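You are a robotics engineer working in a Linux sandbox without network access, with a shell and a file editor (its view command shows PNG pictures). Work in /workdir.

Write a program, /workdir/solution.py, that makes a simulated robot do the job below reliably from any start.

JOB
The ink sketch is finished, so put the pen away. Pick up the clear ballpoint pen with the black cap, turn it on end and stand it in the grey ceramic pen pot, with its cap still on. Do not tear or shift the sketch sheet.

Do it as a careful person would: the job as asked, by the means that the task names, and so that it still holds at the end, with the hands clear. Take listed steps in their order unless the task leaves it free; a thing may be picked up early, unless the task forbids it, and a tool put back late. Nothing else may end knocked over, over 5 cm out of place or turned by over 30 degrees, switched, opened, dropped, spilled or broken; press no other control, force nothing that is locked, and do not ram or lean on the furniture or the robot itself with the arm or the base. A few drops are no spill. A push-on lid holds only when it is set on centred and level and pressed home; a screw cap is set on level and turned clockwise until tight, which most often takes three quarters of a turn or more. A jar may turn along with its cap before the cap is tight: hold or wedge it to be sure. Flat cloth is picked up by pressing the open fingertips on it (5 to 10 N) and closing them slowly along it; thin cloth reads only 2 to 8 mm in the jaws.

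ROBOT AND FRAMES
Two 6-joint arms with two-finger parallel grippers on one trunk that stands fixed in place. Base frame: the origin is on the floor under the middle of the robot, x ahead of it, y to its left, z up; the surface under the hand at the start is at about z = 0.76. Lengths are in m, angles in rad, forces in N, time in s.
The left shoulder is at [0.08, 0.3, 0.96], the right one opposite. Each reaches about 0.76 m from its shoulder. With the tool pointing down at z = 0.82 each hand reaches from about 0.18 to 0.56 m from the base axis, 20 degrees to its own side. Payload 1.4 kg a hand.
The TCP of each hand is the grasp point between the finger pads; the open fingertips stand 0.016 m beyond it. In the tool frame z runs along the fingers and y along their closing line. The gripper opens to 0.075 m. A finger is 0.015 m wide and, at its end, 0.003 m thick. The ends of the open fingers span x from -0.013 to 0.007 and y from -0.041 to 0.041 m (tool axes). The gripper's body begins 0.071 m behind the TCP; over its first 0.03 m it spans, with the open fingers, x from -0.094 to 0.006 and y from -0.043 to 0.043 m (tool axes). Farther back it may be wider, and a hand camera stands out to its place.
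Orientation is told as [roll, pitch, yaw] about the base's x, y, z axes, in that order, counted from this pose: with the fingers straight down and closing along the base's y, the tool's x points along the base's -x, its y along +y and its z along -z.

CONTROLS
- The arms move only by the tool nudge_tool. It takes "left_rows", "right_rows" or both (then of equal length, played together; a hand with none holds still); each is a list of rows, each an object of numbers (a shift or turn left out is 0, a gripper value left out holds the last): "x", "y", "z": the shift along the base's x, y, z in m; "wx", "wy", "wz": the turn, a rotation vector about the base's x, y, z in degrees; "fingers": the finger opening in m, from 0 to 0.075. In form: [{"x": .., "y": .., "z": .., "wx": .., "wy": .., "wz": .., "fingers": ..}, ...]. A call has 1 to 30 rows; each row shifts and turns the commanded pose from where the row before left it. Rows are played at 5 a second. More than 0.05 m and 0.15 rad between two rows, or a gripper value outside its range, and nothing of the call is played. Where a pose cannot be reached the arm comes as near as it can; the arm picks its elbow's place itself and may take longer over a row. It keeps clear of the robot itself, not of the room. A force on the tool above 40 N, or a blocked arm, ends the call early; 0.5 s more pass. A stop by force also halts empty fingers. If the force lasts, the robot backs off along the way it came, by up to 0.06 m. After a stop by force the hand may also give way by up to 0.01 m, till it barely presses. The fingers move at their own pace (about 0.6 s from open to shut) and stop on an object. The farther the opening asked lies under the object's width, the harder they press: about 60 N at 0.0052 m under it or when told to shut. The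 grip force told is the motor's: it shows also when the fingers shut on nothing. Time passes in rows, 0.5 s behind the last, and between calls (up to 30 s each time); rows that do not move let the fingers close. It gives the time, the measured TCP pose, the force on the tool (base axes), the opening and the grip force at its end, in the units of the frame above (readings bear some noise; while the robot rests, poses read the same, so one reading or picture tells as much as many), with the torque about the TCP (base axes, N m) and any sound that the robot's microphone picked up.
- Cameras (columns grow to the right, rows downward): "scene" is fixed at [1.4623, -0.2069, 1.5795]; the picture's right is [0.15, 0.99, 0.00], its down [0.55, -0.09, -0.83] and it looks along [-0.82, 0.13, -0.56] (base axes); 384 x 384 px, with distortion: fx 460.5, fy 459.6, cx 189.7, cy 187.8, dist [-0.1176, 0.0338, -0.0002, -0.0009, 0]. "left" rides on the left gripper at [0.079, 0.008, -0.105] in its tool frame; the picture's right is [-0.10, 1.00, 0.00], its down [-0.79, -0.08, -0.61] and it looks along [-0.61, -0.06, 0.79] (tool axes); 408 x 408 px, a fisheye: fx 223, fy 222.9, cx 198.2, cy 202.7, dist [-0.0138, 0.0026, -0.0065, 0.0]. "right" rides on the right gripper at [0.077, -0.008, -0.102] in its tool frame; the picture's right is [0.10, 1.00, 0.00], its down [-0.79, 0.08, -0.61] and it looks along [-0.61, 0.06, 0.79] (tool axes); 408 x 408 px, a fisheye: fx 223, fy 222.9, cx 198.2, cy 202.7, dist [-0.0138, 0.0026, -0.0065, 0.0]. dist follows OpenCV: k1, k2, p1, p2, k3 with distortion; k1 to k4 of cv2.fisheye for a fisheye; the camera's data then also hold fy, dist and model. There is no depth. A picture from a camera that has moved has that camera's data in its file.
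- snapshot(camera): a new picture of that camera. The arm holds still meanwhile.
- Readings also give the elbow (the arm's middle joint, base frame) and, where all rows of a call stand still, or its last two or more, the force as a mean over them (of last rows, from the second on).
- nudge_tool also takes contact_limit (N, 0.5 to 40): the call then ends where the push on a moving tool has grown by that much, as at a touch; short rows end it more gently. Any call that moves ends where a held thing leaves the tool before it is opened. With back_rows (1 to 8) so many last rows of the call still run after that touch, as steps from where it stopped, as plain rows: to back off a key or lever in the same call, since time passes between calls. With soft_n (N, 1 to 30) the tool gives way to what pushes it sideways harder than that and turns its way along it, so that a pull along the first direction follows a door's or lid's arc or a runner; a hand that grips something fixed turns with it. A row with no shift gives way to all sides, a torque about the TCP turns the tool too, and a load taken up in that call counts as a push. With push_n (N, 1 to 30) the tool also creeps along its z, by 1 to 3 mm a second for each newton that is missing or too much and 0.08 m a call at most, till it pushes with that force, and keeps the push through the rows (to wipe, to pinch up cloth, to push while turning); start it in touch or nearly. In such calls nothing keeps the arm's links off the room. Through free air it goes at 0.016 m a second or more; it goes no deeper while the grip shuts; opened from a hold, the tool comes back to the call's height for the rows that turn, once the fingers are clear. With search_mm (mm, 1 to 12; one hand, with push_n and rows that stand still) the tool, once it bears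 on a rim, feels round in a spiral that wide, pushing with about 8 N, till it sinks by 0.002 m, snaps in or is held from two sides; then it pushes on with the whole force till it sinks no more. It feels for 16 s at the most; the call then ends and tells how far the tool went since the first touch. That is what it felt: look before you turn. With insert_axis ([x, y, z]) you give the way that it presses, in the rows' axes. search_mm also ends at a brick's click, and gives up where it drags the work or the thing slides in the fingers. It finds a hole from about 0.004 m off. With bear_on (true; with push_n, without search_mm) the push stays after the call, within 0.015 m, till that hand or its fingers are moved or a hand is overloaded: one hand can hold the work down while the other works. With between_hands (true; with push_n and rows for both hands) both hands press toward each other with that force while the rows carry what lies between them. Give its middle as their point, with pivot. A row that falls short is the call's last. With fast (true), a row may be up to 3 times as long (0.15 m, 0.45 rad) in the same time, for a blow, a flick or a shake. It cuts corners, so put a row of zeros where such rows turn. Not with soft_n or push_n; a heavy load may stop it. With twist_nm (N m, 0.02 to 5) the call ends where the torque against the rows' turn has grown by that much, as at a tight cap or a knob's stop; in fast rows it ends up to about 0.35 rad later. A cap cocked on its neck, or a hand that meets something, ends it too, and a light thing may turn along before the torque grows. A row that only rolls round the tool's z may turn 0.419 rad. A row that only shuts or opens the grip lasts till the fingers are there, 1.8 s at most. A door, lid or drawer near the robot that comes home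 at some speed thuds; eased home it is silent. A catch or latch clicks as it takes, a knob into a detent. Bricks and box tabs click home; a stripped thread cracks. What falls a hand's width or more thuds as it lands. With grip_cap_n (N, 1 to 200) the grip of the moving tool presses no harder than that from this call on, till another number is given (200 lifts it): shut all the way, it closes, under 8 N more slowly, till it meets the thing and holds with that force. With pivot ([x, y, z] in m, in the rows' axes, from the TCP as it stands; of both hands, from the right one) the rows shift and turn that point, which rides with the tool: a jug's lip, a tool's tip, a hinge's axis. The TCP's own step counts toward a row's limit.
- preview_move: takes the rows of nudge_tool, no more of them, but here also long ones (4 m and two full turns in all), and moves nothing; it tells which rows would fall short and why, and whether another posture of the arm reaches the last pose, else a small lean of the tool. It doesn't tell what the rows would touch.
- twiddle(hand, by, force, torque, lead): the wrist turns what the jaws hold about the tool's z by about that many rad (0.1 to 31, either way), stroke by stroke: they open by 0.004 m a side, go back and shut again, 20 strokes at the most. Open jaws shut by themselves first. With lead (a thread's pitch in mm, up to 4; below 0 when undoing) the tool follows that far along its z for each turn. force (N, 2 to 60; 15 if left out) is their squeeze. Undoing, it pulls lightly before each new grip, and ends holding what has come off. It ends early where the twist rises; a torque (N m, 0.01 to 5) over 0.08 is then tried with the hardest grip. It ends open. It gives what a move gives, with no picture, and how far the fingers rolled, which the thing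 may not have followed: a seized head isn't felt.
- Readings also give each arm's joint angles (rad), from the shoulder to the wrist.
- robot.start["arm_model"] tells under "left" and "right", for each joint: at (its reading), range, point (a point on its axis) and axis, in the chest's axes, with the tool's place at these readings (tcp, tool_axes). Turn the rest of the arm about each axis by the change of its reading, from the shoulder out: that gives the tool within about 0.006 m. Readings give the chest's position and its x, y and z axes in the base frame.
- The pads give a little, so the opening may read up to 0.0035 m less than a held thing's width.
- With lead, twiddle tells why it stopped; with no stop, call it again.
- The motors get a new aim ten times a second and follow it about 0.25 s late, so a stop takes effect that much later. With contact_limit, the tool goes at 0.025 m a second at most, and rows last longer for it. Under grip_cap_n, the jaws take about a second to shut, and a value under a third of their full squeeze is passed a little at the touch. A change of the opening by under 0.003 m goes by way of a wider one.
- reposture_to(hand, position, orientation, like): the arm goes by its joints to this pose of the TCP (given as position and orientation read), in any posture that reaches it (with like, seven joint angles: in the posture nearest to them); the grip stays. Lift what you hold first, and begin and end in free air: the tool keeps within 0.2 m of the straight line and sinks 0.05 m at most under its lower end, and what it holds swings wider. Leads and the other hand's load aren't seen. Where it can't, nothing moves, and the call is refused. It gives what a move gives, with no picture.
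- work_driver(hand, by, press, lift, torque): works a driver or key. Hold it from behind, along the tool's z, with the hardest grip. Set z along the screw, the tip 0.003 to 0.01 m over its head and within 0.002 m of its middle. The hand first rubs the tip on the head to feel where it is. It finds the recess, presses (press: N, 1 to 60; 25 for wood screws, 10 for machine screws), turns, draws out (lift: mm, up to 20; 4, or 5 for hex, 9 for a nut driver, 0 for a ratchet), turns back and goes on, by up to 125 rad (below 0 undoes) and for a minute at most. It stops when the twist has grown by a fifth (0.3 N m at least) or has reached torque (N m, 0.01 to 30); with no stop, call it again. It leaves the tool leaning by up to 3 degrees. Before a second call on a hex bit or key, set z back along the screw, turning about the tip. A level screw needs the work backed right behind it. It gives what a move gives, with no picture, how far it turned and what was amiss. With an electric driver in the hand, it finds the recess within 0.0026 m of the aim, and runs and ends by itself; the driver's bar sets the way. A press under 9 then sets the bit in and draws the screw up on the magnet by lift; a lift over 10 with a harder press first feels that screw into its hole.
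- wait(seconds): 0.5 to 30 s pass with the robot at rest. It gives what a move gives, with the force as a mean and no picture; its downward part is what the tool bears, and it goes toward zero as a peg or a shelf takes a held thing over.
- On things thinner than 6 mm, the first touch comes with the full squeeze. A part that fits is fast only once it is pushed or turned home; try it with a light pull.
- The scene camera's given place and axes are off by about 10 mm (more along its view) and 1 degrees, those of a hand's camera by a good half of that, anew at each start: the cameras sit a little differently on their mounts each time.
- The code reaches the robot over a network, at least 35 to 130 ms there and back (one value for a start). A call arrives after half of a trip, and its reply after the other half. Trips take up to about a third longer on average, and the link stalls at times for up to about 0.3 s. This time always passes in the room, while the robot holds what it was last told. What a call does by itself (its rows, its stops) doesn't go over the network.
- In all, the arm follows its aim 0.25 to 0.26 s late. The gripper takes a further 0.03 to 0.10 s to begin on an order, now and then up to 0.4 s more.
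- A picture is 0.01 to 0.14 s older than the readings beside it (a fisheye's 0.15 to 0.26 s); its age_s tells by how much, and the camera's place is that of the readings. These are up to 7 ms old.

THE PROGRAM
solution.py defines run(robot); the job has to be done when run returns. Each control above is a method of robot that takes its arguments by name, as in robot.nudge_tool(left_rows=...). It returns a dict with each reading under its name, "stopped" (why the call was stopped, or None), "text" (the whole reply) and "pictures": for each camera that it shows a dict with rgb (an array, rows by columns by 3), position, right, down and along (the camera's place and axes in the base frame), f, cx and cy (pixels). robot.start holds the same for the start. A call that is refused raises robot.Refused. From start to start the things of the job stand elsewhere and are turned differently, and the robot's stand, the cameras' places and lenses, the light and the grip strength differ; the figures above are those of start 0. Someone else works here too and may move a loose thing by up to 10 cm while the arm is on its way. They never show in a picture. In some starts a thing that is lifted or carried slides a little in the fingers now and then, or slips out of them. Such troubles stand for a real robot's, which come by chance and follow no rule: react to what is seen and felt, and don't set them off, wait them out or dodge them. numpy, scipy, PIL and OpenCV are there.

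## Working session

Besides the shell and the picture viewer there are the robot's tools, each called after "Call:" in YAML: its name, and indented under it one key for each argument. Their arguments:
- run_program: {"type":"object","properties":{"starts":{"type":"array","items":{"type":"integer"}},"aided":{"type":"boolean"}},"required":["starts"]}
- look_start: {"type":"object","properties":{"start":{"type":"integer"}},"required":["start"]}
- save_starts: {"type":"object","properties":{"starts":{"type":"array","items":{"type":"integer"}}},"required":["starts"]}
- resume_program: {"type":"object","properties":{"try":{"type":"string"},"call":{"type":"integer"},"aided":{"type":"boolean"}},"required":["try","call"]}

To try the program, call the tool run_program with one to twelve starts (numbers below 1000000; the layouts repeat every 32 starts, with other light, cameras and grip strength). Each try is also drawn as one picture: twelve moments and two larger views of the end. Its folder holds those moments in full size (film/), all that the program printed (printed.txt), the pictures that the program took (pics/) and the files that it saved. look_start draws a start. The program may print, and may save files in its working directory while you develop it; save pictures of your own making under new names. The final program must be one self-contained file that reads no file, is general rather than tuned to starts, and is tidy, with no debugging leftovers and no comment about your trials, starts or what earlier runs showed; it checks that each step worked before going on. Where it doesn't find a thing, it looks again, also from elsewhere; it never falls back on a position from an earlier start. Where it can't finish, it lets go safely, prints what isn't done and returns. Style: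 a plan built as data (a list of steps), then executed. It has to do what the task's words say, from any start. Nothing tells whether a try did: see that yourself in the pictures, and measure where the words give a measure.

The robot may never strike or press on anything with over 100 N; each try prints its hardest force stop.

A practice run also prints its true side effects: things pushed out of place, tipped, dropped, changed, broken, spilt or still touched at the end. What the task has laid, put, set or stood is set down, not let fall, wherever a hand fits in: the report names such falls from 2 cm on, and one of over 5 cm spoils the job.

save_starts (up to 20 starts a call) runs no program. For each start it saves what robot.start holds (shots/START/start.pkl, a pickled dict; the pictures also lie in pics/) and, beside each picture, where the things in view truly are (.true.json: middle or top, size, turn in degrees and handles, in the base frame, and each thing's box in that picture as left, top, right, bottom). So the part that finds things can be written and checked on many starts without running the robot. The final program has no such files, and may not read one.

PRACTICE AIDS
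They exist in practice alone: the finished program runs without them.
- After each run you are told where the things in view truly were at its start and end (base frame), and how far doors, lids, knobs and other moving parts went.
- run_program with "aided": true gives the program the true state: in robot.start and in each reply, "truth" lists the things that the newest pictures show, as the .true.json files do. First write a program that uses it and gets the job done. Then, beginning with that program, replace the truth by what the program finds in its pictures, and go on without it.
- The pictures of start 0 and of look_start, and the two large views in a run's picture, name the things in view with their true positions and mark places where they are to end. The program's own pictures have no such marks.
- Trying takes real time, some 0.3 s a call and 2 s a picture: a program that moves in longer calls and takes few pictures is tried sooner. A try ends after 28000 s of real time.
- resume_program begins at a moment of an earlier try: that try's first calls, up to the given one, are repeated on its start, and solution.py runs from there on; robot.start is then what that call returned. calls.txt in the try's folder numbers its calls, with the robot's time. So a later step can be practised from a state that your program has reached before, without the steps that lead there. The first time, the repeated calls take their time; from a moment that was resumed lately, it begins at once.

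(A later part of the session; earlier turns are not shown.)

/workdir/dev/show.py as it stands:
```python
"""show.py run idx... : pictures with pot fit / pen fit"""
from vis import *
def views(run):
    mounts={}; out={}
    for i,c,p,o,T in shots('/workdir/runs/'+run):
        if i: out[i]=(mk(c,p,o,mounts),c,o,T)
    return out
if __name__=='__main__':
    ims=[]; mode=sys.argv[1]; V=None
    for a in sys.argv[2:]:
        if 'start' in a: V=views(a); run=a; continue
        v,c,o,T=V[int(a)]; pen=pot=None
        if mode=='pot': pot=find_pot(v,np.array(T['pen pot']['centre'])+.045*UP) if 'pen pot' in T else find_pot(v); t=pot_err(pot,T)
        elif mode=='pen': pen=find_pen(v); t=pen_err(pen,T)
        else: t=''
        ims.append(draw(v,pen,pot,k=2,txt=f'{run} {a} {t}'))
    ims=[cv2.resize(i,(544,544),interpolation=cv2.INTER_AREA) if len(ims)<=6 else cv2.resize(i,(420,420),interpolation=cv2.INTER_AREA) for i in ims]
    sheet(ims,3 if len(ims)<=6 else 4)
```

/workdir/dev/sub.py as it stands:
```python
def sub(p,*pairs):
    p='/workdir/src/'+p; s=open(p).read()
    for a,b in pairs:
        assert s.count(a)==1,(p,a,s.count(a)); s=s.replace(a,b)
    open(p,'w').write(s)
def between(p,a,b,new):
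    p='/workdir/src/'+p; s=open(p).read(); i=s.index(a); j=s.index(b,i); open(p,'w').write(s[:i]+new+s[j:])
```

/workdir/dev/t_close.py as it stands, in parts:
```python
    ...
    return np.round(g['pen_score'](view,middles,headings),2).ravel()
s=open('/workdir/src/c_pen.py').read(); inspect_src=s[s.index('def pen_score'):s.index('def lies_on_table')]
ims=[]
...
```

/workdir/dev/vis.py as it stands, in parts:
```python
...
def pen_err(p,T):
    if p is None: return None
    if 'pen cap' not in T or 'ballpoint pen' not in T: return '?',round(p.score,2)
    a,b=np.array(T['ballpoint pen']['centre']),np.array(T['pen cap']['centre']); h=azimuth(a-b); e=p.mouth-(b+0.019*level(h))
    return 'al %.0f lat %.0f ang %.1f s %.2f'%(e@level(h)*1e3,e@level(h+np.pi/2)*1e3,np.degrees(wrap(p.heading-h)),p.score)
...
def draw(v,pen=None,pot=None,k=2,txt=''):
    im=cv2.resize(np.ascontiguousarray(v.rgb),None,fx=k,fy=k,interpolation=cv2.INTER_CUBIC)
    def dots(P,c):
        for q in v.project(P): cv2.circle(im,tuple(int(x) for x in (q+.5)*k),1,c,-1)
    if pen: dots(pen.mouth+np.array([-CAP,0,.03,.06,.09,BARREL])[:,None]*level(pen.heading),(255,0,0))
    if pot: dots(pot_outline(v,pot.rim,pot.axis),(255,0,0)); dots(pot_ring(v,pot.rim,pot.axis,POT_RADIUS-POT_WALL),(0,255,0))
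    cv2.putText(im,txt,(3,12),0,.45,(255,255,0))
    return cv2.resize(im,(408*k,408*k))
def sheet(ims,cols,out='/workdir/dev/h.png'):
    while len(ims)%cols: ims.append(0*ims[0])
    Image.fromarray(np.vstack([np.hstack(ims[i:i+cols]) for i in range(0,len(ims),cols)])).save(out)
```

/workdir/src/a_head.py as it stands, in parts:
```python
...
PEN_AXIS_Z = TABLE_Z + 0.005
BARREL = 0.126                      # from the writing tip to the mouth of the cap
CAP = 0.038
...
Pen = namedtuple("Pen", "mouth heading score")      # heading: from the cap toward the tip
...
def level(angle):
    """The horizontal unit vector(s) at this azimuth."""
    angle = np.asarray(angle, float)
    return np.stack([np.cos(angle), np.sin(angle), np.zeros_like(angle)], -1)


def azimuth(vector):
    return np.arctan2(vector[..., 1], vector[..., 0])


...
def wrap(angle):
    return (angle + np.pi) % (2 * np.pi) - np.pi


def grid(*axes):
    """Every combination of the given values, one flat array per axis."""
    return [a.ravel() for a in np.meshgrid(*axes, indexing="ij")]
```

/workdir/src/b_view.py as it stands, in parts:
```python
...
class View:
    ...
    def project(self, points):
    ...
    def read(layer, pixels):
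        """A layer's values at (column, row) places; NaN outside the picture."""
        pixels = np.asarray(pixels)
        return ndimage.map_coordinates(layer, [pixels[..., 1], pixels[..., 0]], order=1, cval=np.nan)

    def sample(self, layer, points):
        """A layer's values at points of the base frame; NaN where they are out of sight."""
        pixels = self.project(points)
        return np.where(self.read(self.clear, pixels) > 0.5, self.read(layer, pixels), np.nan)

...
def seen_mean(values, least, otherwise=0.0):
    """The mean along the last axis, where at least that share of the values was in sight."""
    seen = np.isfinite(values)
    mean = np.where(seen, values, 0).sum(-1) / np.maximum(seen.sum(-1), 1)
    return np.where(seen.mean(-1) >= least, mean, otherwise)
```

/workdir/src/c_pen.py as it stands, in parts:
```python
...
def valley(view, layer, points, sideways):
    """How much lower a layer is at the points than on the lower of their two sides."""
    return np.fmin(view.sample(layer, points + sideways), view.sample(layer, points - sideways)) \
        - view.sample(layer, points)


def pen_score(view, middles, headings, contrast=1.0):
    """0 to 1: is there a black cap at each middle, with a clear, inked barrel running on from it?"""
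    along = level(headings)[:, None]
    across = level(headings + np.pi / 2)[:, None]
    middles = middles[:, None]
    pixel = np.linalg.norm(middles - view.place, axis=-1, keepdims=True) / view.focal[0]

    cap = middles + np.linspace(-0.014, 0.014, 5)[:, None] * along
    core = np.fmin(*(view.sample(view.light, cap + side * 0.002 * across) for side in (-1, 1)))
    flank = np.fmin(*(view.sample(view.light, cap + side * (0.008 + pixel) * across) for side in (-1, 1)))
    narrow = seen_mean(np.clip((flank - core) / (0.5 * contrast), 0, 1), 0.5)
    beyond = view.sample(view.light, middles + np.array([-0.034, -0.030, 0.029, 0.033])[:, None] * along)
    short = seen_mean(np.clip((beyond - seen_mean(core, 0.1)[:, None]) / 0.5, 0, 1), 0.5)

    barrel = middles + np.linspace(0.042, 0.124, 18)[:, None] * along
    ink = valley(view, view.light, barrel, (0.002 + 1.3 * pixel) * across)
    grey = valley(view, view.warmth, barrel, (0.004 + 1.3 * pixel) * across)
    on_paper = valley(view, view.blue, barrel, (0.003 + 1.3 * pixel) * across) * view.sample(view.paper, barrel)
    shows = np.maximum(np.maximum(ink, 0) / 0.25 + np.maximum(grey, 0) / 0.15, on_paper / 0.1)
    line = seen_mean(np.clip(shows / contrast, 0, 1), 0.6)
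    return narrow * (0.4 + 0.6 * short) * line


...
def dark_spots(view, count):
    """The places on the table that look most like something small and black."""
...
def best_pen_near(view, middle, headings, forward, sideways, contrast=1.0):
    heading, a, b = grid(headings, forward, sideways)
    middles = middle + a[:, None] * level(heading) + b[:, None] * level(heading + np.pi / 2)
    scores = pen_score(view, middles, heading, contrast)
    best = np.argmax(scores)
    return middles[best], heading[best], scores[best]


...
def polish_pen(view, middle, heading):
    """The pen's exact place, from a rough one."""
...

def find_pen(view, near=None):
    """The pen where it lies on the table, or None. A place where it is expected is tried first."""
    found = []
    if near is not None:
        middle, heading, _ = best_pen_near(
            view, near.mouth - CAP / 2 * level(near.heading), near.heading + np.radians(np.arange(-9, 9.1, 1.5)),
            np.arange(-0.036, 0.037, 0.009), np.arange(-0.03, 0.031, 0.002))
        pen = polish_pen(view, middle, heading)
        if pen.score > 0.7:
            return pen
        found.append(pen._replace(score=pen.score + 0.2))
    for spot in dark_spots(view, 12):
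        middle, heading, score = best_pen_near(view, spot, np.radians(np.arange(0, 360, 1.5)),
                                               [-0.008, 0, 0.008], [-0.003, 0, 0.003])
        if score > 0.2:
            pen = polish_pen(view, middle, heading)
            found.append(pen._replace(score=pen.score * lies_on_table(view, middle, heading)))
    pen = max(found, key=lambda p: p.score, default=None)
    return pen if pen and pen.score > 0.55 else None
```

View /workdir/dev/h.png

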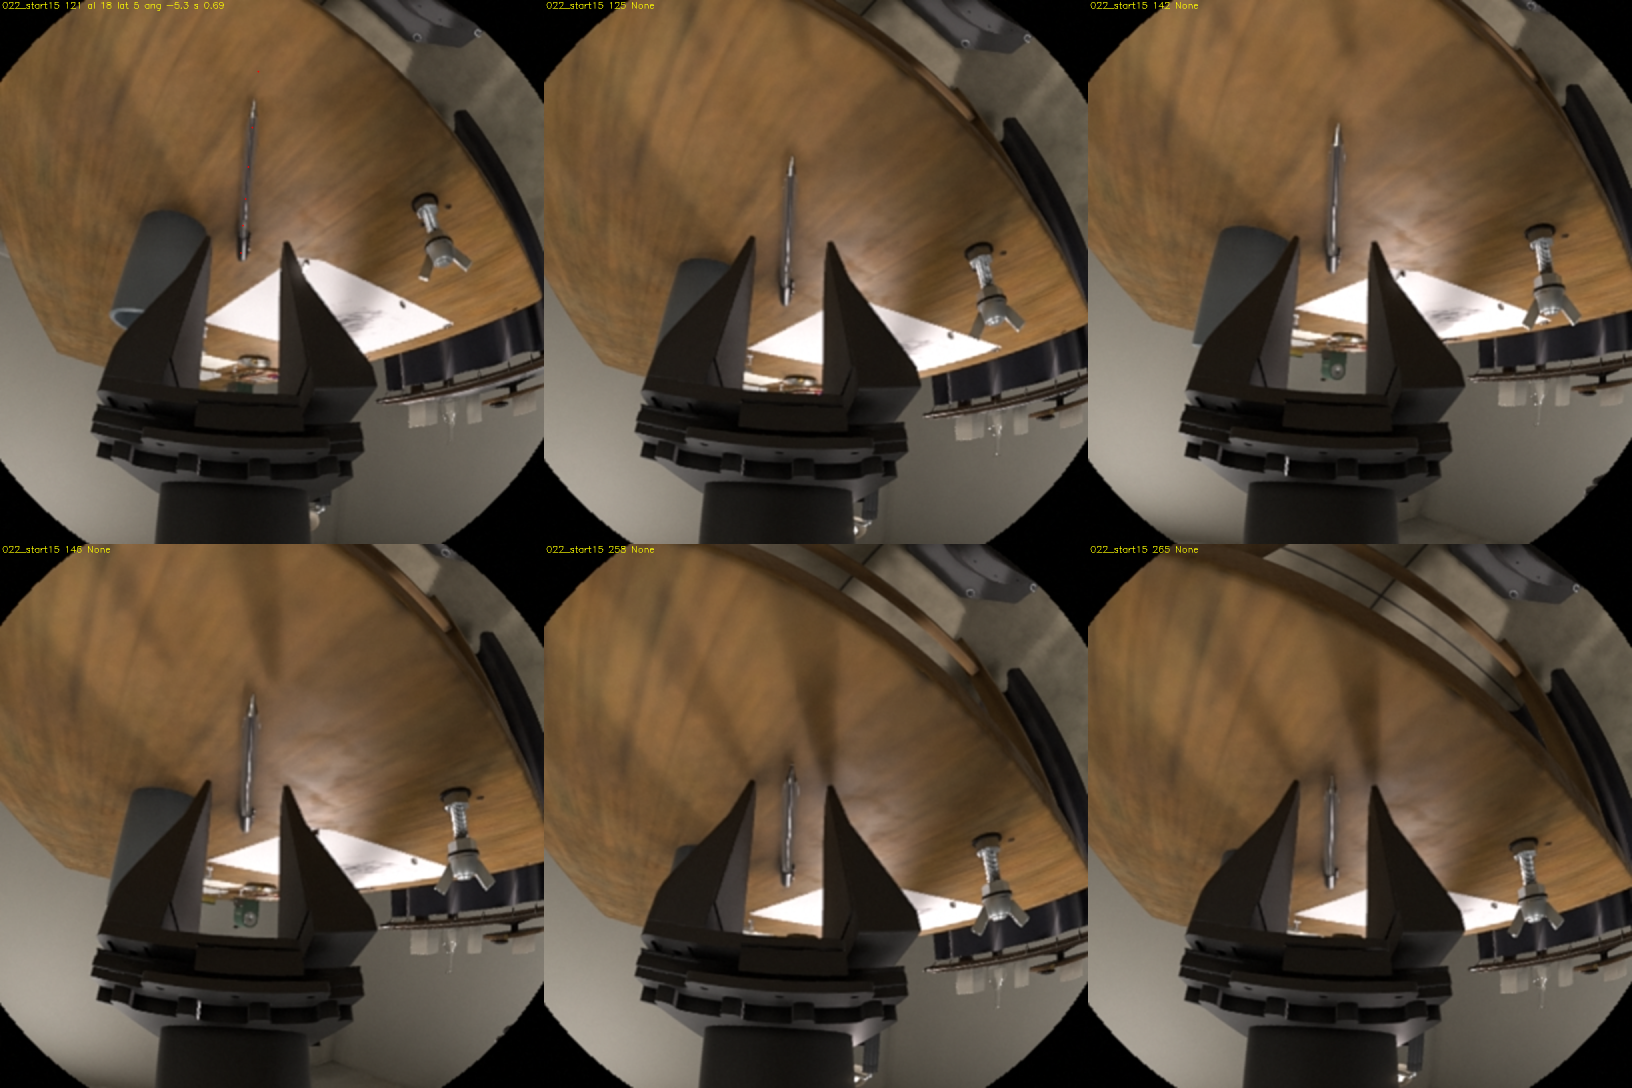

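```bash
cd /workdir/dev && cp -r ../src /tmp/src_c4 && cat > /tmp/p1.py <<'E'
import sys; sys.path.insert(0,'/workdir/dev')
from sub import *
sub('c_pen.py',
('''def pen_score(view, middles, headings, contrast=1.0):''',
'''def barrel_shows(view, points, across, pixel, contrast=1.0):
    """0 to 1: does a clear barrel with its line of ink run through each point?"""
    ink = valley(view, view.light, points, (0.002 + 1.3 * pixel) * across)
    grey = valley(view, view.warmth, points, (0.004 + 1.3 * pixel) * across)
    on_paper = valley(view, view.blue, points, (0.003 + 1.3 * pixel) * across) * view.sample(view.paper, points)
    shows = np.maximum(np.maximum(ink, 0) / 0.25 + np.maximum(grey, 0) / 0.15, on_paper / 0.1)
    return np.clip(shows / contrast, 0, 1)


def pen_score(view, middles, headings, contrast=1.0):'''),
('''    ink = valley(view, view.light, barrel, (0.002 + 1.3 * pixel) * across)
    grey = valley(view, view.warmth, barrel, (0.004 + 1.3 * pixel) * across)
    on_paper = valley(view, view.blue, barrel, (0.003 + 1.3 * pixel) * across) * view.sample(view.paper, barrel)
    shows = np.maximum(np.maximum(ink, 0) / 0.25 + np.maximum(grey, 0) / 0.15, on_paper / 0.1)
    line = seen_mean(np.clip(shows / contrast, 0, 1), 0.6)
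    return narrow * (0.4 + 0.6 * short) * line
''','''    return narrow * (0.4 + 0.6 * short) * seen_mean(barrel_shows(view, barrel, across, pixel, contrast), 0.6)
'''),
('''def find_pen(view, near=None):''',
'''def pen_by_tip(view, near):
    """The pen as placed by its barrel and its tip alone, for when the cap is far off and foreshortened."""
    heading, sideways = grid(near.heading + np.radians(np.arange(-9, 9.1, 0.75)), np.arange(-0.025, 0.0251, 0.001))
    along, across = level(heading)[:, None], level(heading + np.pi / 2)[:, None]
    stations = np.arange(-0.02, BARREL + 0.05, 0.002)
    mouths = near.mouth + BARREL / 2 * (level(near.heading) - along) + sideways[:, None, None] * across
    points = mouths + stations[:, None] * along
    pixel = np.linalg.norm(points - view.place, axis=-1, keepdims=True) / view.focal[0]
    best = np.argmax(seen_mean(barrel_shows(view, points, across, pixel, 4.0), 0.6))
    shows = barrel_shows(view, points[best], across[best], pixel[best])
    end = stations[np.argmax(np.nancumsum(shows - 0.5))]
    score = seen_mean(shows[(stations <= end) & (stations > end - BARREL)], 0.6) \\
        * (1 - seen_mean(shows[(stations > end) & (stations < end + 0.015)], 0.5, 1.0)) * (abs(end - BARREL) < 0.035)
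    return Pen(mouths[best, 0] + (end - BARREL) * along[best, 0], wrap(heading[best]), float(score))


def find_pen(view, near=None):'''))
E
python /tmp/p1.py && cat > t_tip.py <<'E'
from show import *
import re,warnings
ims=[]
for run in sys.argv[1:]:
    V=views(run); notes=open(f'/workdir/runs/{run}/notes.txt').read()
    closes=[int(i) for i in re.findall(r'\[(\d+)\]\s+(?:pen seen|setback: the pen is not where|setback: the pen does not lie as)',notes)]
    last=None
    for i in closes:
        if i not in V: continue
        v,c,o,T=V[i]
        if 'ballpoint pen' not in T or 'pen cap' not in T: print(i,'no truth'); continue
        a,b=np.array(T['ballpoint pen']['centre']),np.array(T['pen cap']['centre']); h=azimuth(a-b)
        near=Pen((b+0.019*level(h))*[1,1,0]+[0,0,PEN_AXIS_Z],h,1)
        t0=time.time(); p=pen_by_tip(v,near); dt=time.time()-t0; q=find_pen(v,near)
        cap=near.mouth-0.019*level(h); e=cap-v.place
        print(run,i,'elev %.0f'%np.degrees(np.arcsin(-e[2]/np.linalg.norm(e))),'tip:',pen_err(p,T),'| cap:',pen_err(q,T),'%.2f'%dt)
E
python t_tip.py 022_start15 017_start13
```

```text
022_start15 13 elev 79 tip: al 0 lat -3 ang 0.8 s 0.93 | cap: al 5 lat -2 ang -0.8 s 1.00 0.14
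022_start15 17 elev 76 tip: al -0 lat -1 ang 0.0 s 0.94 | cap: al 4 lat -1 ang -1.0 s 1.00 0.13
022_start15 21 elev 73 tip: al 0 lat 1 ang -0.8 s 0.78 | cap: al 4 lat -0 ang -0.2 s 1.00 0.14
022_start15 36 elev 69 tip: al -2 lat -0 ang 0.0 s 0.79 | cap: al 3 lat 0 ang 0.2 s 1.00 0.14
022_start15 43 elev 68 tip: al -2 lat 1 ang -0.8 s 0.85 | cap: al 4 lat -0 ang 0.0 s 1.00 0.14
022_start15 73 elev 65 tip: al -0 lat 0 ang -3.7 s 0.91 | cap: al 0 lat -0 ang -3.0 s 1.00 0.14
022_start15 77 elev 63 tip: al -0 lat -1 ang -3.7 s 0.95 | cap: al -2 lat -2 ang -3.0 s 1.00 0.14
022_start15 81 elev 60 tip: al -0 lat -2 ang -3.7 s 0.95 | cap: al -7 lat -3 ang -3.0 s 1.00 0.19
022_start15 93 elev 58 tip: al -0 lat -3 ang -3.7 s 0.98 | cap: al -6 lat -3 ang -3.0 s 1.00 0.15
022_start15 101 elev 59 tip: al -0 lat -3 ang -3.7 s 0.98 | cap: al -7 lat -3 ang -3.0 s 0.99 0.14
022_start15 121 elev 35 tip: al 0 lat 8 ang -6.0 s 0.87 | cap: al 14 lat 5 ang -5.3 s 0.88 0.14
022_start15 125 elev 26 tip: al 1 lat 11 ang -6.7 s 0.69 | cap: al 22 lat 7 ang -5.3 s 0.70 0.14
022_start15 138 elev 33 tip: al -2 lat 4 ang -6.0 s 0.85 | cap: al 14 lat 1 ang -5.3 s 0.82 0.13
022_start15 142 elev 22 tip: al 0 lat 8 ang -6.0 s 0.72 | cap: al 29 lat 5 ang -6.0 s 0.63 0.12
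022_start15 146 elev 19 tip: al 1 lat 10 ang -6.0 s 0.63 | cap: None 0.14
022_start15 163 elev 15 tip: al 2 lat 8 ang -5.3 s 0.50 | cap: al 34 lat 5 ang -6.0 s 0.66 0.13
022_start15 168 elev 45 tip: al -96 lat 15 ang -9.0 s 0.00 | cap: None 0.13
022_start15 196 elev 33 tip: al 1 lat 10 ang -6.0 s 0.76 | cap: al 19 lat 6 ang -5.5 s 0.84 0.12
022_start15 200 elev 26 tip: al 1 lat 11 ang -6.0 s 0.74 | cap: al 19 lat 8 ang -5.5 s 0.82 0.13
022_start15 204 elev 23 tip: al 1 lat 12 ang -6.0 s 0.71 | cap: al 25 lat 9 ang -6.5 s 0.83 0.13
022_start15 233 elev 33 tip: al 1 lat 10 ang -6.0 s 0.80 | cap: al 17 lat 7 ang -5.3 s 0.82 0.17
022_start15 237 elev 25 tip: al 1 lat 10 ang -6.0 s 0.80 | cap: al 20 lat 7 ang -5.5 s 0.79 0.13
022_start15 241 elev 23 tip: al 3 lat 10 ang -6.0 s 0.71 | cap: al 19 lat 7 ang -5.0 s 0.72 0.13
022_start15 258 elev 19 tip: al 1 lat 12 ang -6.0 s 0.62 | cap: None 0.13
022_start15 265 elev 18 tip: al -5 lat 13 ang -6.7 s 0.74 | cap: None 0.13
022_start15 294 elev 33 tip: al 1 lat 10 ang -6.0 s 0.78 | cap: al 21 lat 6 ang -5.3 s 0.77 0.13
022_start15 298 elev 25 tip: al 1 lat 10 ang -6.0 s 0.77 | cap: al 21 lat 7 ang -5.5 s 0.71 0.14
022_start15 302 elev 22 tip: al 1 lat 12 ang -6.0 s 0.70 | cap: al 27 lat 8 ang -5.3 s 0.65 0.13
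022_start15 319 elev 18 tip: al -3 lat 12 ang -6.0 s 0.56 | cap: al 30 lat 8 ang -4.5 s 0.59 0.13
022_start15 348 elev 36 tip: al -4 lat 8 ang -6.7 s 0.74 | cap: al 17 lat 4 ang -5.5 s 0.82 0.13
022_start15 352 elev 29 tip: al -2 lat 7 ang -6.0 s 0.78 | cap: al 18 lat 4 ang -5.5 s 0.79 0.13
022_start15 356 elev 24 tip: al 1 lat 10 ang -6.0 s 0.75 | cap: al 22 lat 6 ang -5.3 s 0.86 0.14
022_start15 373 elev 20 tip: al 1 lat 10 ang -6.0 s 0.75 | cap: al 108 lat -165 ang -127.0 s 0.55 0.13
022_start15 402 elev 35 tip: al 0 lat 8 ang -6.0 s 0.86 | cap: al 16 lat 5 ang -5.5 s 0.88 0.12
022_start15 406 elev 26 tip: al 1 lat 11 ang -6.0 s 0.72 | cap: al 27 lat 7 ang -5.3 s 0.66 0.13
022_start15 410 elev 22 tip: al 3 lat 12 ang -6.0 s 0.70 | cap: al 25 lat 9 ang -5.3 s 0.76 0.12
022_start15 428 elev 18 tip: al -5 lat 13 ang -6.7 s 0.69 | cap: None 0.12
022_start15 457 elev 35 tip: al 0 lat 8 ang -6.0 s 0.85 | cap: al 16 lat 5 ang -5.3 s 0.79 0.12
022_start15 461 elev 25 tip: al 1 lat 10 ang -6.0 s 0.83 | cap: al 32 lat 7 ang -6.2 s 0.62 0.12
022_start15 465 elev 22 tip: al 3 lat 12 ang -6.0 s 0.67 | cap: al 21 lat 9 ang -5.3 s 0.83 0.12
022_start15 483 elev 18 tip: al 5 lat 12 ang -6.0 s 0.63 | cap: None 0.11
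022_start15 491 elev 18 tip: al -5 lat 12 ang -6.0 s 0.58 | cap: None 0.11
022_start15 498 elev 18 tip: al -3 lat 13 ang -6.7 s 0.68 | cap: None 0.11
022_start15 505 elev 18 tip: al -9 lat 14 ang -6.0 s 0.50 | cap: al 32 lat 9 ang -5.7 s 0.63 0.11
022_start15 513 elev 18 tip: al -9 lat 15 ang -6.0 s 0.44 | cap: None 0.11
017_start13 13 elev 77 tip: al 14 lat -0 ang 1.5 s 0.84 | cap: al 13 lat 1 ang 0.2 s 1.00 0.13
017_start13 17 elev 73 tip: al 16 lat 1 ang -0.8 s 0.71 | cap: al 13 lat -1 ang 0.5 s 1.00 0.12
017_start13 21 elev 69 tip: al 18 lat -1 ang 0.0 s 0.79 | cap: al 12 lat -1 ang 0.5 s 1.00 0.11
017_start13 34 elev 66 tip: al 20 lat -2 ang 0.8 s 0.92 | cap: al 12 lat 1 ang -1.0 s 0.98 0.12
017_start13 42 elev 64 tip: al 18 lat -1 ang 0.8 s 0.74 | cap: al 11 lat -1 ang 1.2 s 1.00 0.11
017_start13 68 elev 63 tip: al 20 lat -1 ang -4.5 s 0.93 | cap: al 21 lat -1 ang -3.5 s 1.00 0.12
017_start13 72 elev 59 tip: al 18 lat 1 ang -4.5 s 0.97 | cap: al 14 lat 0 ang -3.5 s 1.00 0.12
017_start13 76 elev 58 tip: al 16 lat 1 ang -4.5 s 0.95 | cap: al 11 lat -0 ang -3.3 s 1.00 0.12
017_start13 88 elev 55 tip: al 14 lat 2 ang -4.5 s 0.90 | cap: al 16 lat -4 ang -0.8 s 0.80 0.12
017_start13 95 elev 54 tip: al 16 lat 0 ang -3.7 s 0.99 | cap: al 15 lat -4 ang -1.0 s 0.81 0.12
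017_start13 376 elev 29 tip: al 10 lat 0 ang -4.5 s 0.72 | cap: al 35 lat -3 ang -4.0 s 0.75 0.13
017_start13 380 elev 22 tip: al 8 lat 3 ang -4.5 s 0.94 | cap: None 0.14
017_start13 384 elev 18 tip: al -31 lat 29 ang -7.5 s 0.95 | cap: None 0.13
017_start13 404 elev 12 tip: al -3 lat 26 ang -7.5 s 0.99 | cap: al 52 lat 18 ang -5.5 s 0.64 0.12
017_start13 413 elev 13 tip: al -7 lat 30 ang -7.5 s 0.89 | cap: None 0.12
017_start13 442 elev 26 tip: al 12 lat 0 ang -4.5 s 0.86 | cap: al 39 lat -3 ang -3.5 s 0.87 0.11
017_start13 446 elev 19 tip: al 12 lat 5 ang -4.5 s 0.90 | cap: None 0.13
017_start13 475 elev 26 tip: al 12 lat 1 ang -4.5 s 0.90 | cap: al 50 lat -3 ang -3.5 s 0.65 0.18
017_start13 479 elev 19 tip: al 14 lat 6 ang -5.3 s 0.92 | cap: None 0.12
```

```bash
cd /workdir/dev && cat > /tmp/p2.py <<'E'
import sys; sys.path.insert(0,'/workdir/dev')
from sub import *
sub('c_pen.py',("    end = stations[np.argmax(np.nancumsum(shows - 0.5))]\n","    end = stations[np.argmax(np.nancumsum(shows - 0.5))]\n    view.dbg = shows  # DEBUG\n"))
E
python /tmp/p2.py; sed -i 's/^        print(run,i,.*$/&\n        if SHOW: print("     ","".join("-" if np.isnan(x) else str(min(9,int(x*10))) for x in v.dbg))/; s/^ims=\[\]/SHOW=os.environ.get("SHOW")/' t_tip.py; SHOW=1 python t_tip.py 022_start15 | cut -c1-130 | sed -n '1,4p;11,14p;21,34p;45,50p;85,90p'
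```

```text
022_start15 13 elev 79 tip: al 0 lat -3 ang 0.8 s 0.93 | cap: al 5 lat -2 ang -0.8 s 1.00 0.14
      99999999999999999999999999999999999999999999999999999999999999999999999999400000000000299950000000
022_start15 17 elev 76 tip: al -0 lat -1 ang 0.0 s 0.94 | cap: al 4 lat -1 ang -1.0 s 1.00 0.14
      00011000000096999999999999999999999999999999999999999999999999999999999999000000000003994000000000
022_start15 73 elev 65 tip: al -0 lat 0 ang -3.7 s 0.91 | cap: al 0 lat -0 ang -3.0 s 1.00 0.14
      55455555599999999999999999999999999999999999999999999999999999999999999998400000000000000000000000
022_start15 77 elev 63 tip: al -0 lat -1 ang -3.7 s 0.95 | cap: al -2 lat -2 ang -3.0 s 1.00 0.13
      67779866999999999999999999999999999999999999999999999999999999999999999996200000000000000000000000
022_start15 121 elev 35 tip: al 0 lat 8 ang -6.0 s 0.87 | cap: al 14 lat 5 ang -5.3 s 0.88 0.14
      99999999999643455567777777898899999999999999999999999999999999999999999996100000000110000000000000
022_start15 125 elev 26 tip: al 1 lat 11 ang -6.7 s 0.69 | cap: al 22 lat 7 ang -5.3 s 0.70 0.14
      99999999999960000112233333344444677877777767667899999999999999999999999985100000000110000000000000
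022_start15 138 elev 33 tip: al -2 lat 4 ang -6.0 s 0.85 | cap: al 14 lat 1 ang -5.3 s 0.82 0.12
      9999999999722345566556677799999999999999999999999999999999999999999999965100000000111-------------
022_start15 142 elev 22 tip: al 0 lat 8 ang -6.0 s 0.72 | cap: al 29 lat 5 ang -6.0 s 0.63 0.13
      99999999999800011122344444444455678877677777999999999999999999999999999998100000000000000011220000
022_start15 146 elev 19 tip: al 1 lat 10 ang -6.0 s 0.63 | cap: None 0.13
      99999999999980000000012222222222333345788778899999655799999999999999999995000000000010000000000000
022_start15 163 elev 15 tip: al 2 lat 8 ang -5.3 s 0.50 | cap: al 34 lat 5 ang -6.0 s 0.66 0.13
      99999999999999311111112222233333333444567999999999755455565799999999665465532130000100000000000100
022_start15 168 elev 45 tip: al -96 lat 15 ang -9.0 s 0.00 | cap: None 0.13
      0159986438999999999999666643200000000000000000000000000000-------------------------------------00-
022_start15 241 elev 23 tip: al 3 lat 10 ang -6.0 s 0.71 | cap: al 19 lat 7 ang -5.0 s 0.72 0.13
      99999999999990000011223333333334566799999887677999999999999999999999999998500000000000000000000000
022_start15 258 elev 19 tip: al 1 lat 12 ang -6.0 s 0.62 | cap: None 0.13
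      99999999999999500000000112222222222234556899999999999767899999999997889999100010000000100000000000
022_start15 265 elev 18 tip: al -5 lat 13 ang -6.7 s 0.74 | cap: None 0.13
      99999999999996001122344455566666667778888888999999999999999888887656998000000000000001011000000000
022_start15 498 elev 18 tip: al -3 lat 13 ang -6.7 s 0.68 | cap: None 0.12
      99999999999996012222344444555679997778899999999988899998888998876655999833000000000000000110000000
022_start15 505 elev 18 tip: al -9 lat 14 ang -6.0 s 0.50 | cap: al 32 lat 9 ang -5.7 s 0.63 0.12
      99999999999999400011222222333333333444689988889978999998879999999999543432000000000000000000000000
022_start15 513 elev 18 tip: al -9 lat 15 ang -6.0 s 0.44 | cap: None 0.12
      99999999999999960000011111111112222234566666668999999999999878887999732146121000000100000000001000
```

```bash
cd /workdir/dev && cat > /tmp/p3.py <<'E'
import sys; sys.path.insert(0,'/workdir/dev')
from sub import *
between('c_pen.py','def pen_by_tip(view, near):','    for spot in dark_spots(view, 12):','''def pen_by_cap(view, near):
    """The pen within a few centimetres of a given one, as placed by its cap."""
    middle, heading, _ = best_pen_near(
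        view, near.mouth - CAP / 2 * level(near.heading), near.heading + np.radians(np.arange(-9, 9.1, 1.5)),
        np.arange(-0.036, 0.037, 0.009), np.arange(-0.03, 0.031, 0.002))
    return polish_pen(view, middle, heading)


def pen_by_tip(view, near):
    """The pen within a few centimetres of a given one, as placed by its barrel and where that ends."""
    heading, sideways = grid(near.heading + np.radians(np.arange(-9, 9.1, 0.75)), np.arange(-0.025, 0.0251, 0.001))
    along, across = level(heading)[:, None], level(heading + np.pi / 2)[:, None]
    stations = np.arange(-0.02, BARREL + 0.05, 0.002)
    mouths = near.mouth + BARREL / 2 * (level(near.heading) - along) + sideways[:, None, None] * across
    points = mouths + stations[:, None] * along
    pixel = np.linalg.norm(points - view.place, axis=-1, keepdims=True) / view.focal[0]
    best = np.argmax(seen_mean(barrel_shows(view, points, across, pixel, 4.0), 0.6))
    shows = barrel_shows(view, points[best], across[best], pixel[best])
    end = stations[np.argmax(np.nancumsum(shows - 0.35))]
    line = seen_mean(shows[np.abs(stations - end + 0.04) < 0.04], 0.6)
    beyond = seen_mean(shows[np.abs(stations - end - 0.008) < 0.008], 0.5, 1.0) if abs(end - BARREL) < 0.035 else 1
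    return Pen(mouths[best, 0] + (end - BARREL) * along[best, 0], wrap(heading[best]), float(line ** 2 * (1 - beyond)))


def find_pen(view, near=None):
    """The pen where it lies on the table, or None. A place where it is expected is tried first."""
    found = []
    if near is not None:
        to_camera = view.place - near.mouth
        cap_foreshortened = to_camera @ level(near.heading) > 1.15 * to_camera[2]
        pen = pen_by_tip(view, near) if cap_foreshortened else pen_by_cap(view, near)
        if pen.score > 0.7:
            return pen
        found.append(pen._replace(score=pen.score + 0.2))
''')
E
python /tmp/p3.py; python t_tip.py 022_start15 017_start13 | awk '$4<42' | cut -c1-130
cat > t_tipfalse.py <<'E'
from show import *
import re
rng=np.random.default_rng(0); S=[]
for run in sys.argv[1:]:
    V=views(run); notes=open(f'/workdir/runs/{run}/notes.txt').read()
    closes=[int(i) for i in re.findall(r'\[(\d+)\]\s+(?:pen seen)',notes)]
    for i in closes[::2]:
        v,c,o,T=V[i]
        if 'ballpoint pen' not in T: continue
        a=np.array(T['ballpoint pen']['centre'])
        for k in range(6):
            tip=v.place*[1,1,0]+[*rng.normal(size=2)*0.06,PEN_AXIS_Z]; h=azimuth(-v.axes[2])+rng.normal()*0.3
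            near=Pen(tip-BARREL*level(h),h,1); p=pen_by_tip(v,near)
            d=min(np.linalg.norm((p.mouth+s*level(p.heading)-a)[:2]) for s in np.arange(-0.03,0.15,0.005))
            if d>0.025: S.append((round(p.score,2),run,i))
S.sort(reverse=True); print(len(S),S[:12])
E
python t_tipfalse.py 022_start15 022_start3 022_start7 022_start19 022_start128462 022_start160020 022_start96132 017_start13 2>&1 | tail -3
```

```text
022_start15 121 elev 35 tip: al 0 lat 8 ang -6.0 s 0.97 | cap: al 0 lat 8 ang -6.0 s 0.97 0.12
022_start15 125 elev 26 tip: al 1 lat 11 ang -6.7 s 0.79 | cap: al 1 lat 11 ang -6.7 s 0.79 0.12
022_start15 138 elev 33 tip: al -2 lat 4 ang -6.0 s 0.95 | cap: al -2 lat 4 ang -6.0 s 0.95 0.12
022_start15 142 elev 22 tip: al 0 lat 8 ang -6.0 s 0.85 | cap: al 0 lat 8 ang -6.0 s 0.85 0.13
022_start15 146 elev 19 tip: al 1 lat 10 ang -6.0 s 0.71 | cap: al 1 lat 10 ang -6.0 s 0.71 0.13
022_start15 163 elev 15 tip: al 4 lat 7 ang -5.3 s 0.49 | cap: al 4 lat 7 ang -5.3 s 0.69 0.12
022_start15 196 elev 33 tip: al 3 lat 9 ang -6.0 s 0.97 | cap: al 3 lat 9 ang -6.0 s 0.97 0.12
022_start15 200 elev 26 tip: al 1 lat 11 ang -6.0 s 0.87 | cap: al 1 lat 11 ang -6.0 s 0.87 0.12
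022_start15 204 elev 23 tip: al 1 lat 12 ang -6.0 s 0.81 | cap: al 1 lat 12 ang -6.0 s 0.81 0.13
022_start15 233 elev 33 tip: al 1 lat 10 ang -6.0 s 0.94 | cap: al 1 lat 10 ang -6.0 s 0.94 0.12
022_start15 237 elev 25 tip: al 1 lat 10 ang -6.0 s 0.89 | cap: al 1 lat 10 ang -6.0 s 0.89 0.12
022_start15 241 elev 23 tip: al 3 lat 10 ang -6.0 s 0.88 | cap: al 3 lat 10 ang -6.0 s 0.88 0.13
022_start15 258 elev 19 tip: al 1 lat 12 ang -6.0 s 0.67 | cap: al 1 lat 12 ang -6.0 s 0.87 0.13
022_start15 265 elev 18 tip: al -5 lat 13 ang -6.7 s 0.71 | cap: al -5 lat 13 ang -6.7 s 0.71 0.12
022_start15 294 elev 33 tip: al 3 lat 9 ang -6.0 s 0.94 | cap: al 3 lat 9 ang -6.0 s 0.94 0.12
022_start15 298 elev 25 tip: al 1 lat 10 ang -6.0 s 0.86 | cap: al 1 lat 10 ang -6.0 s 0.86 0.13
022_start15 302 elev 22 tip: al 1 lat 12 ang -6.0 s 0.77 | cap: al 1 lat 12 ang -6.0 s 0.77 0.12
022_start15 319 elev 18 tip: al 3 lat 11 ang -6.0 s 0.63 | cap: al 3 lat 11 ang -6.0 s 0.83 0.12
022_start15 348 elev 36 tip: al -2 lat 8 ang -6.7 s 0.94 | cap: al -2 lat 8 ang -6.7 s 0.94 0.12
022_start15 352 elev 29 tip: al -2 lat 7 ang -6.0 s 0.93 | cap: al -2 lat 7 ang -6.0 s 0.93 0.13
022_start15 356 elev 24 tip: al 1 lat 10 ang -6.0 s 0.90 | cap: al 1 lat 10 ang -6.0 s 0.90 0.13
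022_start15 373 elev 20 tip: al 1 lat 10 ang -6.0 s 0.91 | cap: al 1 lat 10 ang -6.0 s 0.91 0.13
022_start15 402 elev 35 tip: al 0 lat 8 ang -6.0 s 0.98 | cap: al 0 lat 8 ang -6.0 s 0.98 0.12
022_start15 406 elev 26 tip: al 1 lat 11 ang -6.0 s 0.81 | cap: al 1 lat 11 ang -6.0 s 0.81 0.12
022_start15 410 elev 22 tip: al 3 lat 12 ang -6.0 s 0.75 | cap: al 3 lat 12 ang -6.0 s 0.75 0.12
022_start15 428 elev 18 tip: al -3 lat 13 ang -6.7 s 0.72 | cap: al -3 lat 13 ang -6.7 s 0.72 0.12
022_start15 457 elev 35 tip: al 0 lat 8 ang -6.0 s 0.97 | cap: al 0 lat 8 ang -6.0 s 0.97 0.12
022_start15 461 elev 25 tip: al 1 lat 10 ang -6.0 s 0.92 | cap: al 1 lat 10 ang -6.0 s 0.92 0.12
022_start15 465 elev 22 tip: al 3 lat 12 ang -6.0 s 0.72 | cap: al 3 lat 12 ang -6.0 s 0.72 0.12
022_start15 483 elev 18 tip: al 5 lat 12 ang -6.0 s 0.63 | cap: al 5 lat 12 ang -6.0 s 0.83 0.13
022_start15 491 elev 18 tip: al -1 lat 12 ang -6.0 s 0.63 | cap: al -1 lat 12 ang -6.0 s 0.83 0.12
022_start15 498 elev 18 tip: al -1 lat 13 ang -6.7 s 0.73 | cap: al -1 lat 13 ang -6.7 s 0.73 0.12
022_start15 505 elev 18 tip: al -3 lat 13 ang -6.0 s 0.57 | cap: al -3 lat 13 ang -6.0 s 0.77 0.12
022_start15 513 elev 18 tip: al 1 lat 14 ang -6.0 s 0.50 | cap: al 1 lat 14 ang -6.0 s 0.70 0.11
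017_start13 376 elev 29 tip: al 10 lat 0 ang -4.5 s 0.39 | cap: al 10 lat 0 ang -4.5 s 0.59 0.12
017_start13 380 elev 22 tip: al 8 lat 3 ang -4.5 s 0.95 | cap: al 8 lat 3 ang -4.5 s 0.95 0.12
017_start13 384 elev 18 tip: al -31 lat 29 ang -7.5 s 0.96 | cap: al -31 lat 29 ang -7.5 s 0.96 0.12
017_start13 404 elev 12 tip: al -3 lat 26 ang -7.5 s 1.00 | cap: al -3 lat 26 ang -7.5 s 1.00 0.12
017_start13 413 elev 13 tip: al -5 lat 30 ang -7.5 s 0.92 | cap: al -5 lat 30 ang -7.5 s 0.92 0.12
017_start13 442 elev 26 tip: al 14 lat -0 ang -4.5 s 0.92 | cap: al 14 lat -0 ang -4.5 s 0.92 0.12
017_start13 446 elev 19 tip: al 12 lat 5 ang -4.5 s 0.90 | cap: al 12 lat 5 ang -4.5 s 0.90 0.12
017_start13 475 elev 26 tip: al 12 lat 1 ang -4.5 s 0.91 | cap: al 12 lat 1 ang -4.5 s 0.91 0.12
017_start13 479 elev 19 tip: al 14 lat 6 ang -5.3 s 0.93 | cap: al 14 lat 6 ang -5.3 s 0.93 0.12
numpy/_core/_methods.py:144: RuntimeWarning: invalid value encountered in scalar divide
  ret = ret.dtype.type(ret / rcount)
254 [(0.17, '022_start19', 78), (0.0, '022_start96132', 96), (0.0, '022_start96132', 96), (0.0, '022_start96132', 96), (0.0, '022_start96132', 96), (0.0, '022_start96132', 77), (0.0, '022_start96132', 77), (0.0, '022_start96132', 77), (0.0, '022_start96132', 77), (0.0, '022_start96132', 44), (0.0, '022_start96132', 44), (0.0, '022_start96132', 44)]
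```

```bash
cd /workdir/dev && cat > /tmp/p4.py <<'E'
import sys; sys.path.insert(0,'/workdir/dev')
from sub import *
sub('c_pen.py',
("    end = stations[np.argmax(np.nancumsum(shows - 0.35))]\n","    end = np.clip(stations[np.argmax(np.nancumsum(shows - 0.35))], BARREL - 0.035, BARREL + 0.035)\n"),
("0.5, 1.0) if abs(end - BARREL) < 0.035 else 1\n","0.5, 1.0)\n"))
E
python /tmp/p4.py; cat > t_tipshow.py <<'E'
from show import *
ims=[]
for a in sys.argv[1:]:
    if 'start' in a: V=views(a); continue
    v,c,o,T=V[int(a)]
    p,b=np.array(T['ballpoint pen']['centre']),np.array(T['pen cap']['centre']); h=azimuth(p-b)
    near=Pen((b+0.019*level(h))*[1,1,0]+[0,0,PEN_AXIS_Z],h,1)
    q=find_pen(v,near); im=draw(v,None,None,k=2,txt=f'{a} {pen_err(q,T)} pen {p}')
    if q:
        for x in v.project(q.mouth+np.array([-CAP,0,.03,.06,.09,BARREL])[:,None]*level(q.heading)): cv2.circle(im,tuple(int(y) for y in (x+.5)*2),3,(255,0,0),-1)
    ims.append(cv2.resize(im,(544,544),interpolation=cv2.INTER_AREA))
sheet(ims,3)
E
python t_tipshow.py 017_start13 376 380 384 404 413 479; python t_tipfalse.py 022_start15 022_start3 022_start7 022_start19 022_start128462 022_start160020 022_start96132 017_start13 2>&1 | tail -3
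```

```text
232 [(0.17, '022_start19', 78), (0.1, '022_start3', 73), (0.09, '022_start19', 99), (0.08, '022_start160020', 96), (0.08, '022_start15', 77), (0.07, '022_start160020', 43), (0.06, '022_start96132', 77), (0.05, '022_start15', 121), (0.04, '022_start15', 233), (0.03, '022_start96132', 21), (0.03, '022_start7', 198), (0.03, '022_start19', 78)]
```

View /workdir/dev/h.png

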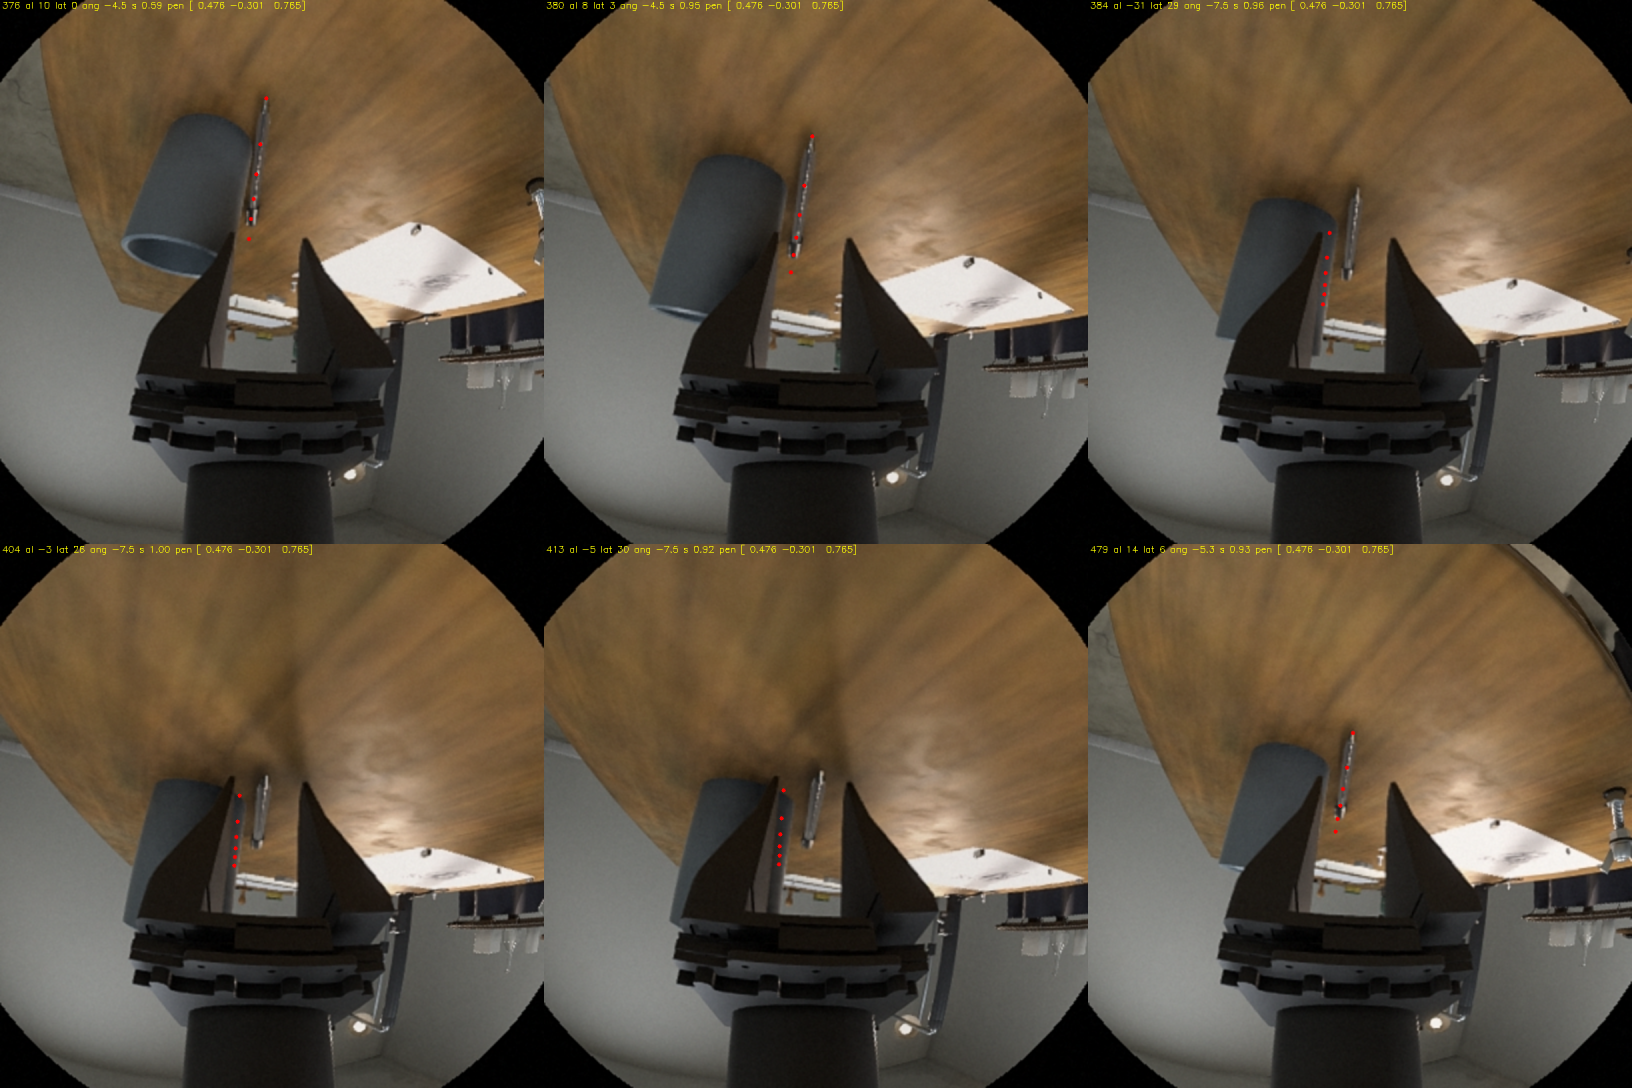

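```bash
cd /workdir/dev && cat > /tmp/p5.py <<'E'
import sys; sys.path.insert(0,'/workdir/dev')
from sub import *
sub('c_pen.py',
("""    best = np.argmax(seen_mean(barrel_shows(view, points, across, pixel, 4.0), 0.6))
""","""    flanked = np.minimum(*(view.sample(view.surface, points + side * 0.009 * across) for side in (-1, 1)))
    best = np.argmax(np.nansum(barrel_shows(view, points, across, pixel, 4.0) * flanked, axis=-1))
"""))
E
python /tmp/p5.py; python t_tip.py 022_start15 017_start13 | awk '$4<42' | cut -d'|' -f1;  python t_tipfalse.py 022_start15 022_start3 022_start7 022_start19 022_start128462 022_start160020 022_start96132 017_start13 2>&1 | tail -3
```

```text
022_start15 121 elev 35 tip: al 0 lat 8 ang -6.0 s 0.97 
022_start15 125 elev 26 tip: al 0 lat 8 ang -4.5 s 0.90 
022_start15 138 elev 33 tip: al -0 lat 3 ang -5.3 s 0.98 
022_start15 142 elev 22 tip: al 0 lat 8 ang -6.0 s 0.85 
022_start15 146 elev 19 tip: al 1 lat 10 ang -6.0 s 0.71 
022_start15 163 elev 15 tip: al -27 lat 12 ang -7.5 s 0.28 
022_start15 196 elev 33 tip: al 2 lat 8 ang -5.3 s 0.99 
022_start15 200 elev 26 tip: al 0 lat 8 ang -4.5 s 0.95 
022_start15 204 elev 23 tip: al 1 lat 12 ang -6.7 s 0.80 
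022_start15 233 elev 33 tip: al 2 lat 7 ang -4.5 s 0.99 
022_start15 237 elev 25 tip: al 1 lat 10 ang -6.0 s 0.89 
022_start15 241 elev 23 tip: al 3 lat 10 ang -6.0 s 0.88 
022_start15 258 elev 19 tip: al -31 lat 14 ang -7.5 s 0.39 
022_start15 265 elev 18 tip: al -34 lat 15 ang -2.3 s 0.04 
022_start15 294 elev 33 tip: al 2 lat 7 ang -4.5 s 0.98 
022_start15 298 elev 25 tip: al 1 lat 10 ang -6.0 s 0.86 
022_start15 302 elev 22 tip: al -3 lat 13 ang -6.7 s 0.70 
022_start15 319 elev 18 tip: al -34 lat 16 ang -5.3 s 0.03 
022_start15 348 elev 36 tip: al 0 lat 4 ang -4.5 s 0.98 
022_start15 352 elev 29 tip: al -2 lat 4 ang -4.5 s 0.97 
022_start15 356 elev 24 tip: al 0 lat 6 ang -4.5 s 0.87 
022_start15 373 elev 20 tip: al 1 lat 10 ang -6.0 s 0.91 
022_start15 402 elev 35 tip: al 0 lat 5 ang -4.5 s 0.97 
022_start15 406 elev 26 tip: al 1 lat 11 ang -6.0 s 0.81 
022_start15 410 elev 22 tip: al 3 lat 12 ang -6.0 s 0.75 
022_start15 428 elev 18 tip: al -23 lat 15 ang -5.3 s 0.15 
022_start15 457 elev 35 tip: al 0 lat 5 ang -4.5 s 0.97 
022_start15 461 elev 25 tip: al 0 lat 7 ang -4.5 s 0.94 
022_start15 465 elev 22 tip: al 3 lat 12 ang -6.0 s 0.72 
022_start15 483 elev 18 tip: al -25 lat 16 ang -8.2 s 0.36 
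022_start15 491 elev 18 tip: al -7 lat 12 ang -6.7 s 0.58 
022_start15 498 elev 18 tip: al -23 lat 16 ang -8.2 s 0.41 
022_start15 505 elev 18 tip: al -7 lat 13 ang -6.7 s 0.56 
022_start15 513 elev 18 tip: al -23 lat 15 ang -7.5 s 0.35 
017_start13 376 elev 29 tip: al 10 lat 0 ang -4.5 s 0.39 
017_start13 380 elev 22 tip: al 8 lat 4 ang -5.3 s 0.98 
017_start13 384 elev 18 tip: al 10 lat 6 ang -5.3 s 0.96 
017_start13 404 elev 12 tip: al 16 lat 7 ang -4.5 s 0.99 
017_start13 413 elev 13 tip: al 12 lat 8 ang -5.3 s 0.97 
017_start13 442 elev 26 tip: al 14 lat -0 ang -4.5 s 0.92 
017_start13 446 elev 19 tip: al 12 lat 5 ang -4.5 s 0.90 
017_start13 475 elev 26 tip: al 12 lat 1 ang -4.5 s 0.91 
017_start13 479 elev 19 tip: al 14 lat 6 ang -5.3 s 0.93 
220 [(0.18, '022_start19', 78), (0.13, '022_start15', 77), (0.11, '022_start19', 99), (0.09, '022_start3', 73), (0.08, '022_start15', 77), (0.06, '022_start96132', 77), (0.06, '022_start160020', 43), (0.05, '022_start15', 121), (0.04, '022_start15', 233), (0.03, '022_start96132', 21), (0.03, '022_start19', 78), (0.03, '022_start160020', 96)]
```

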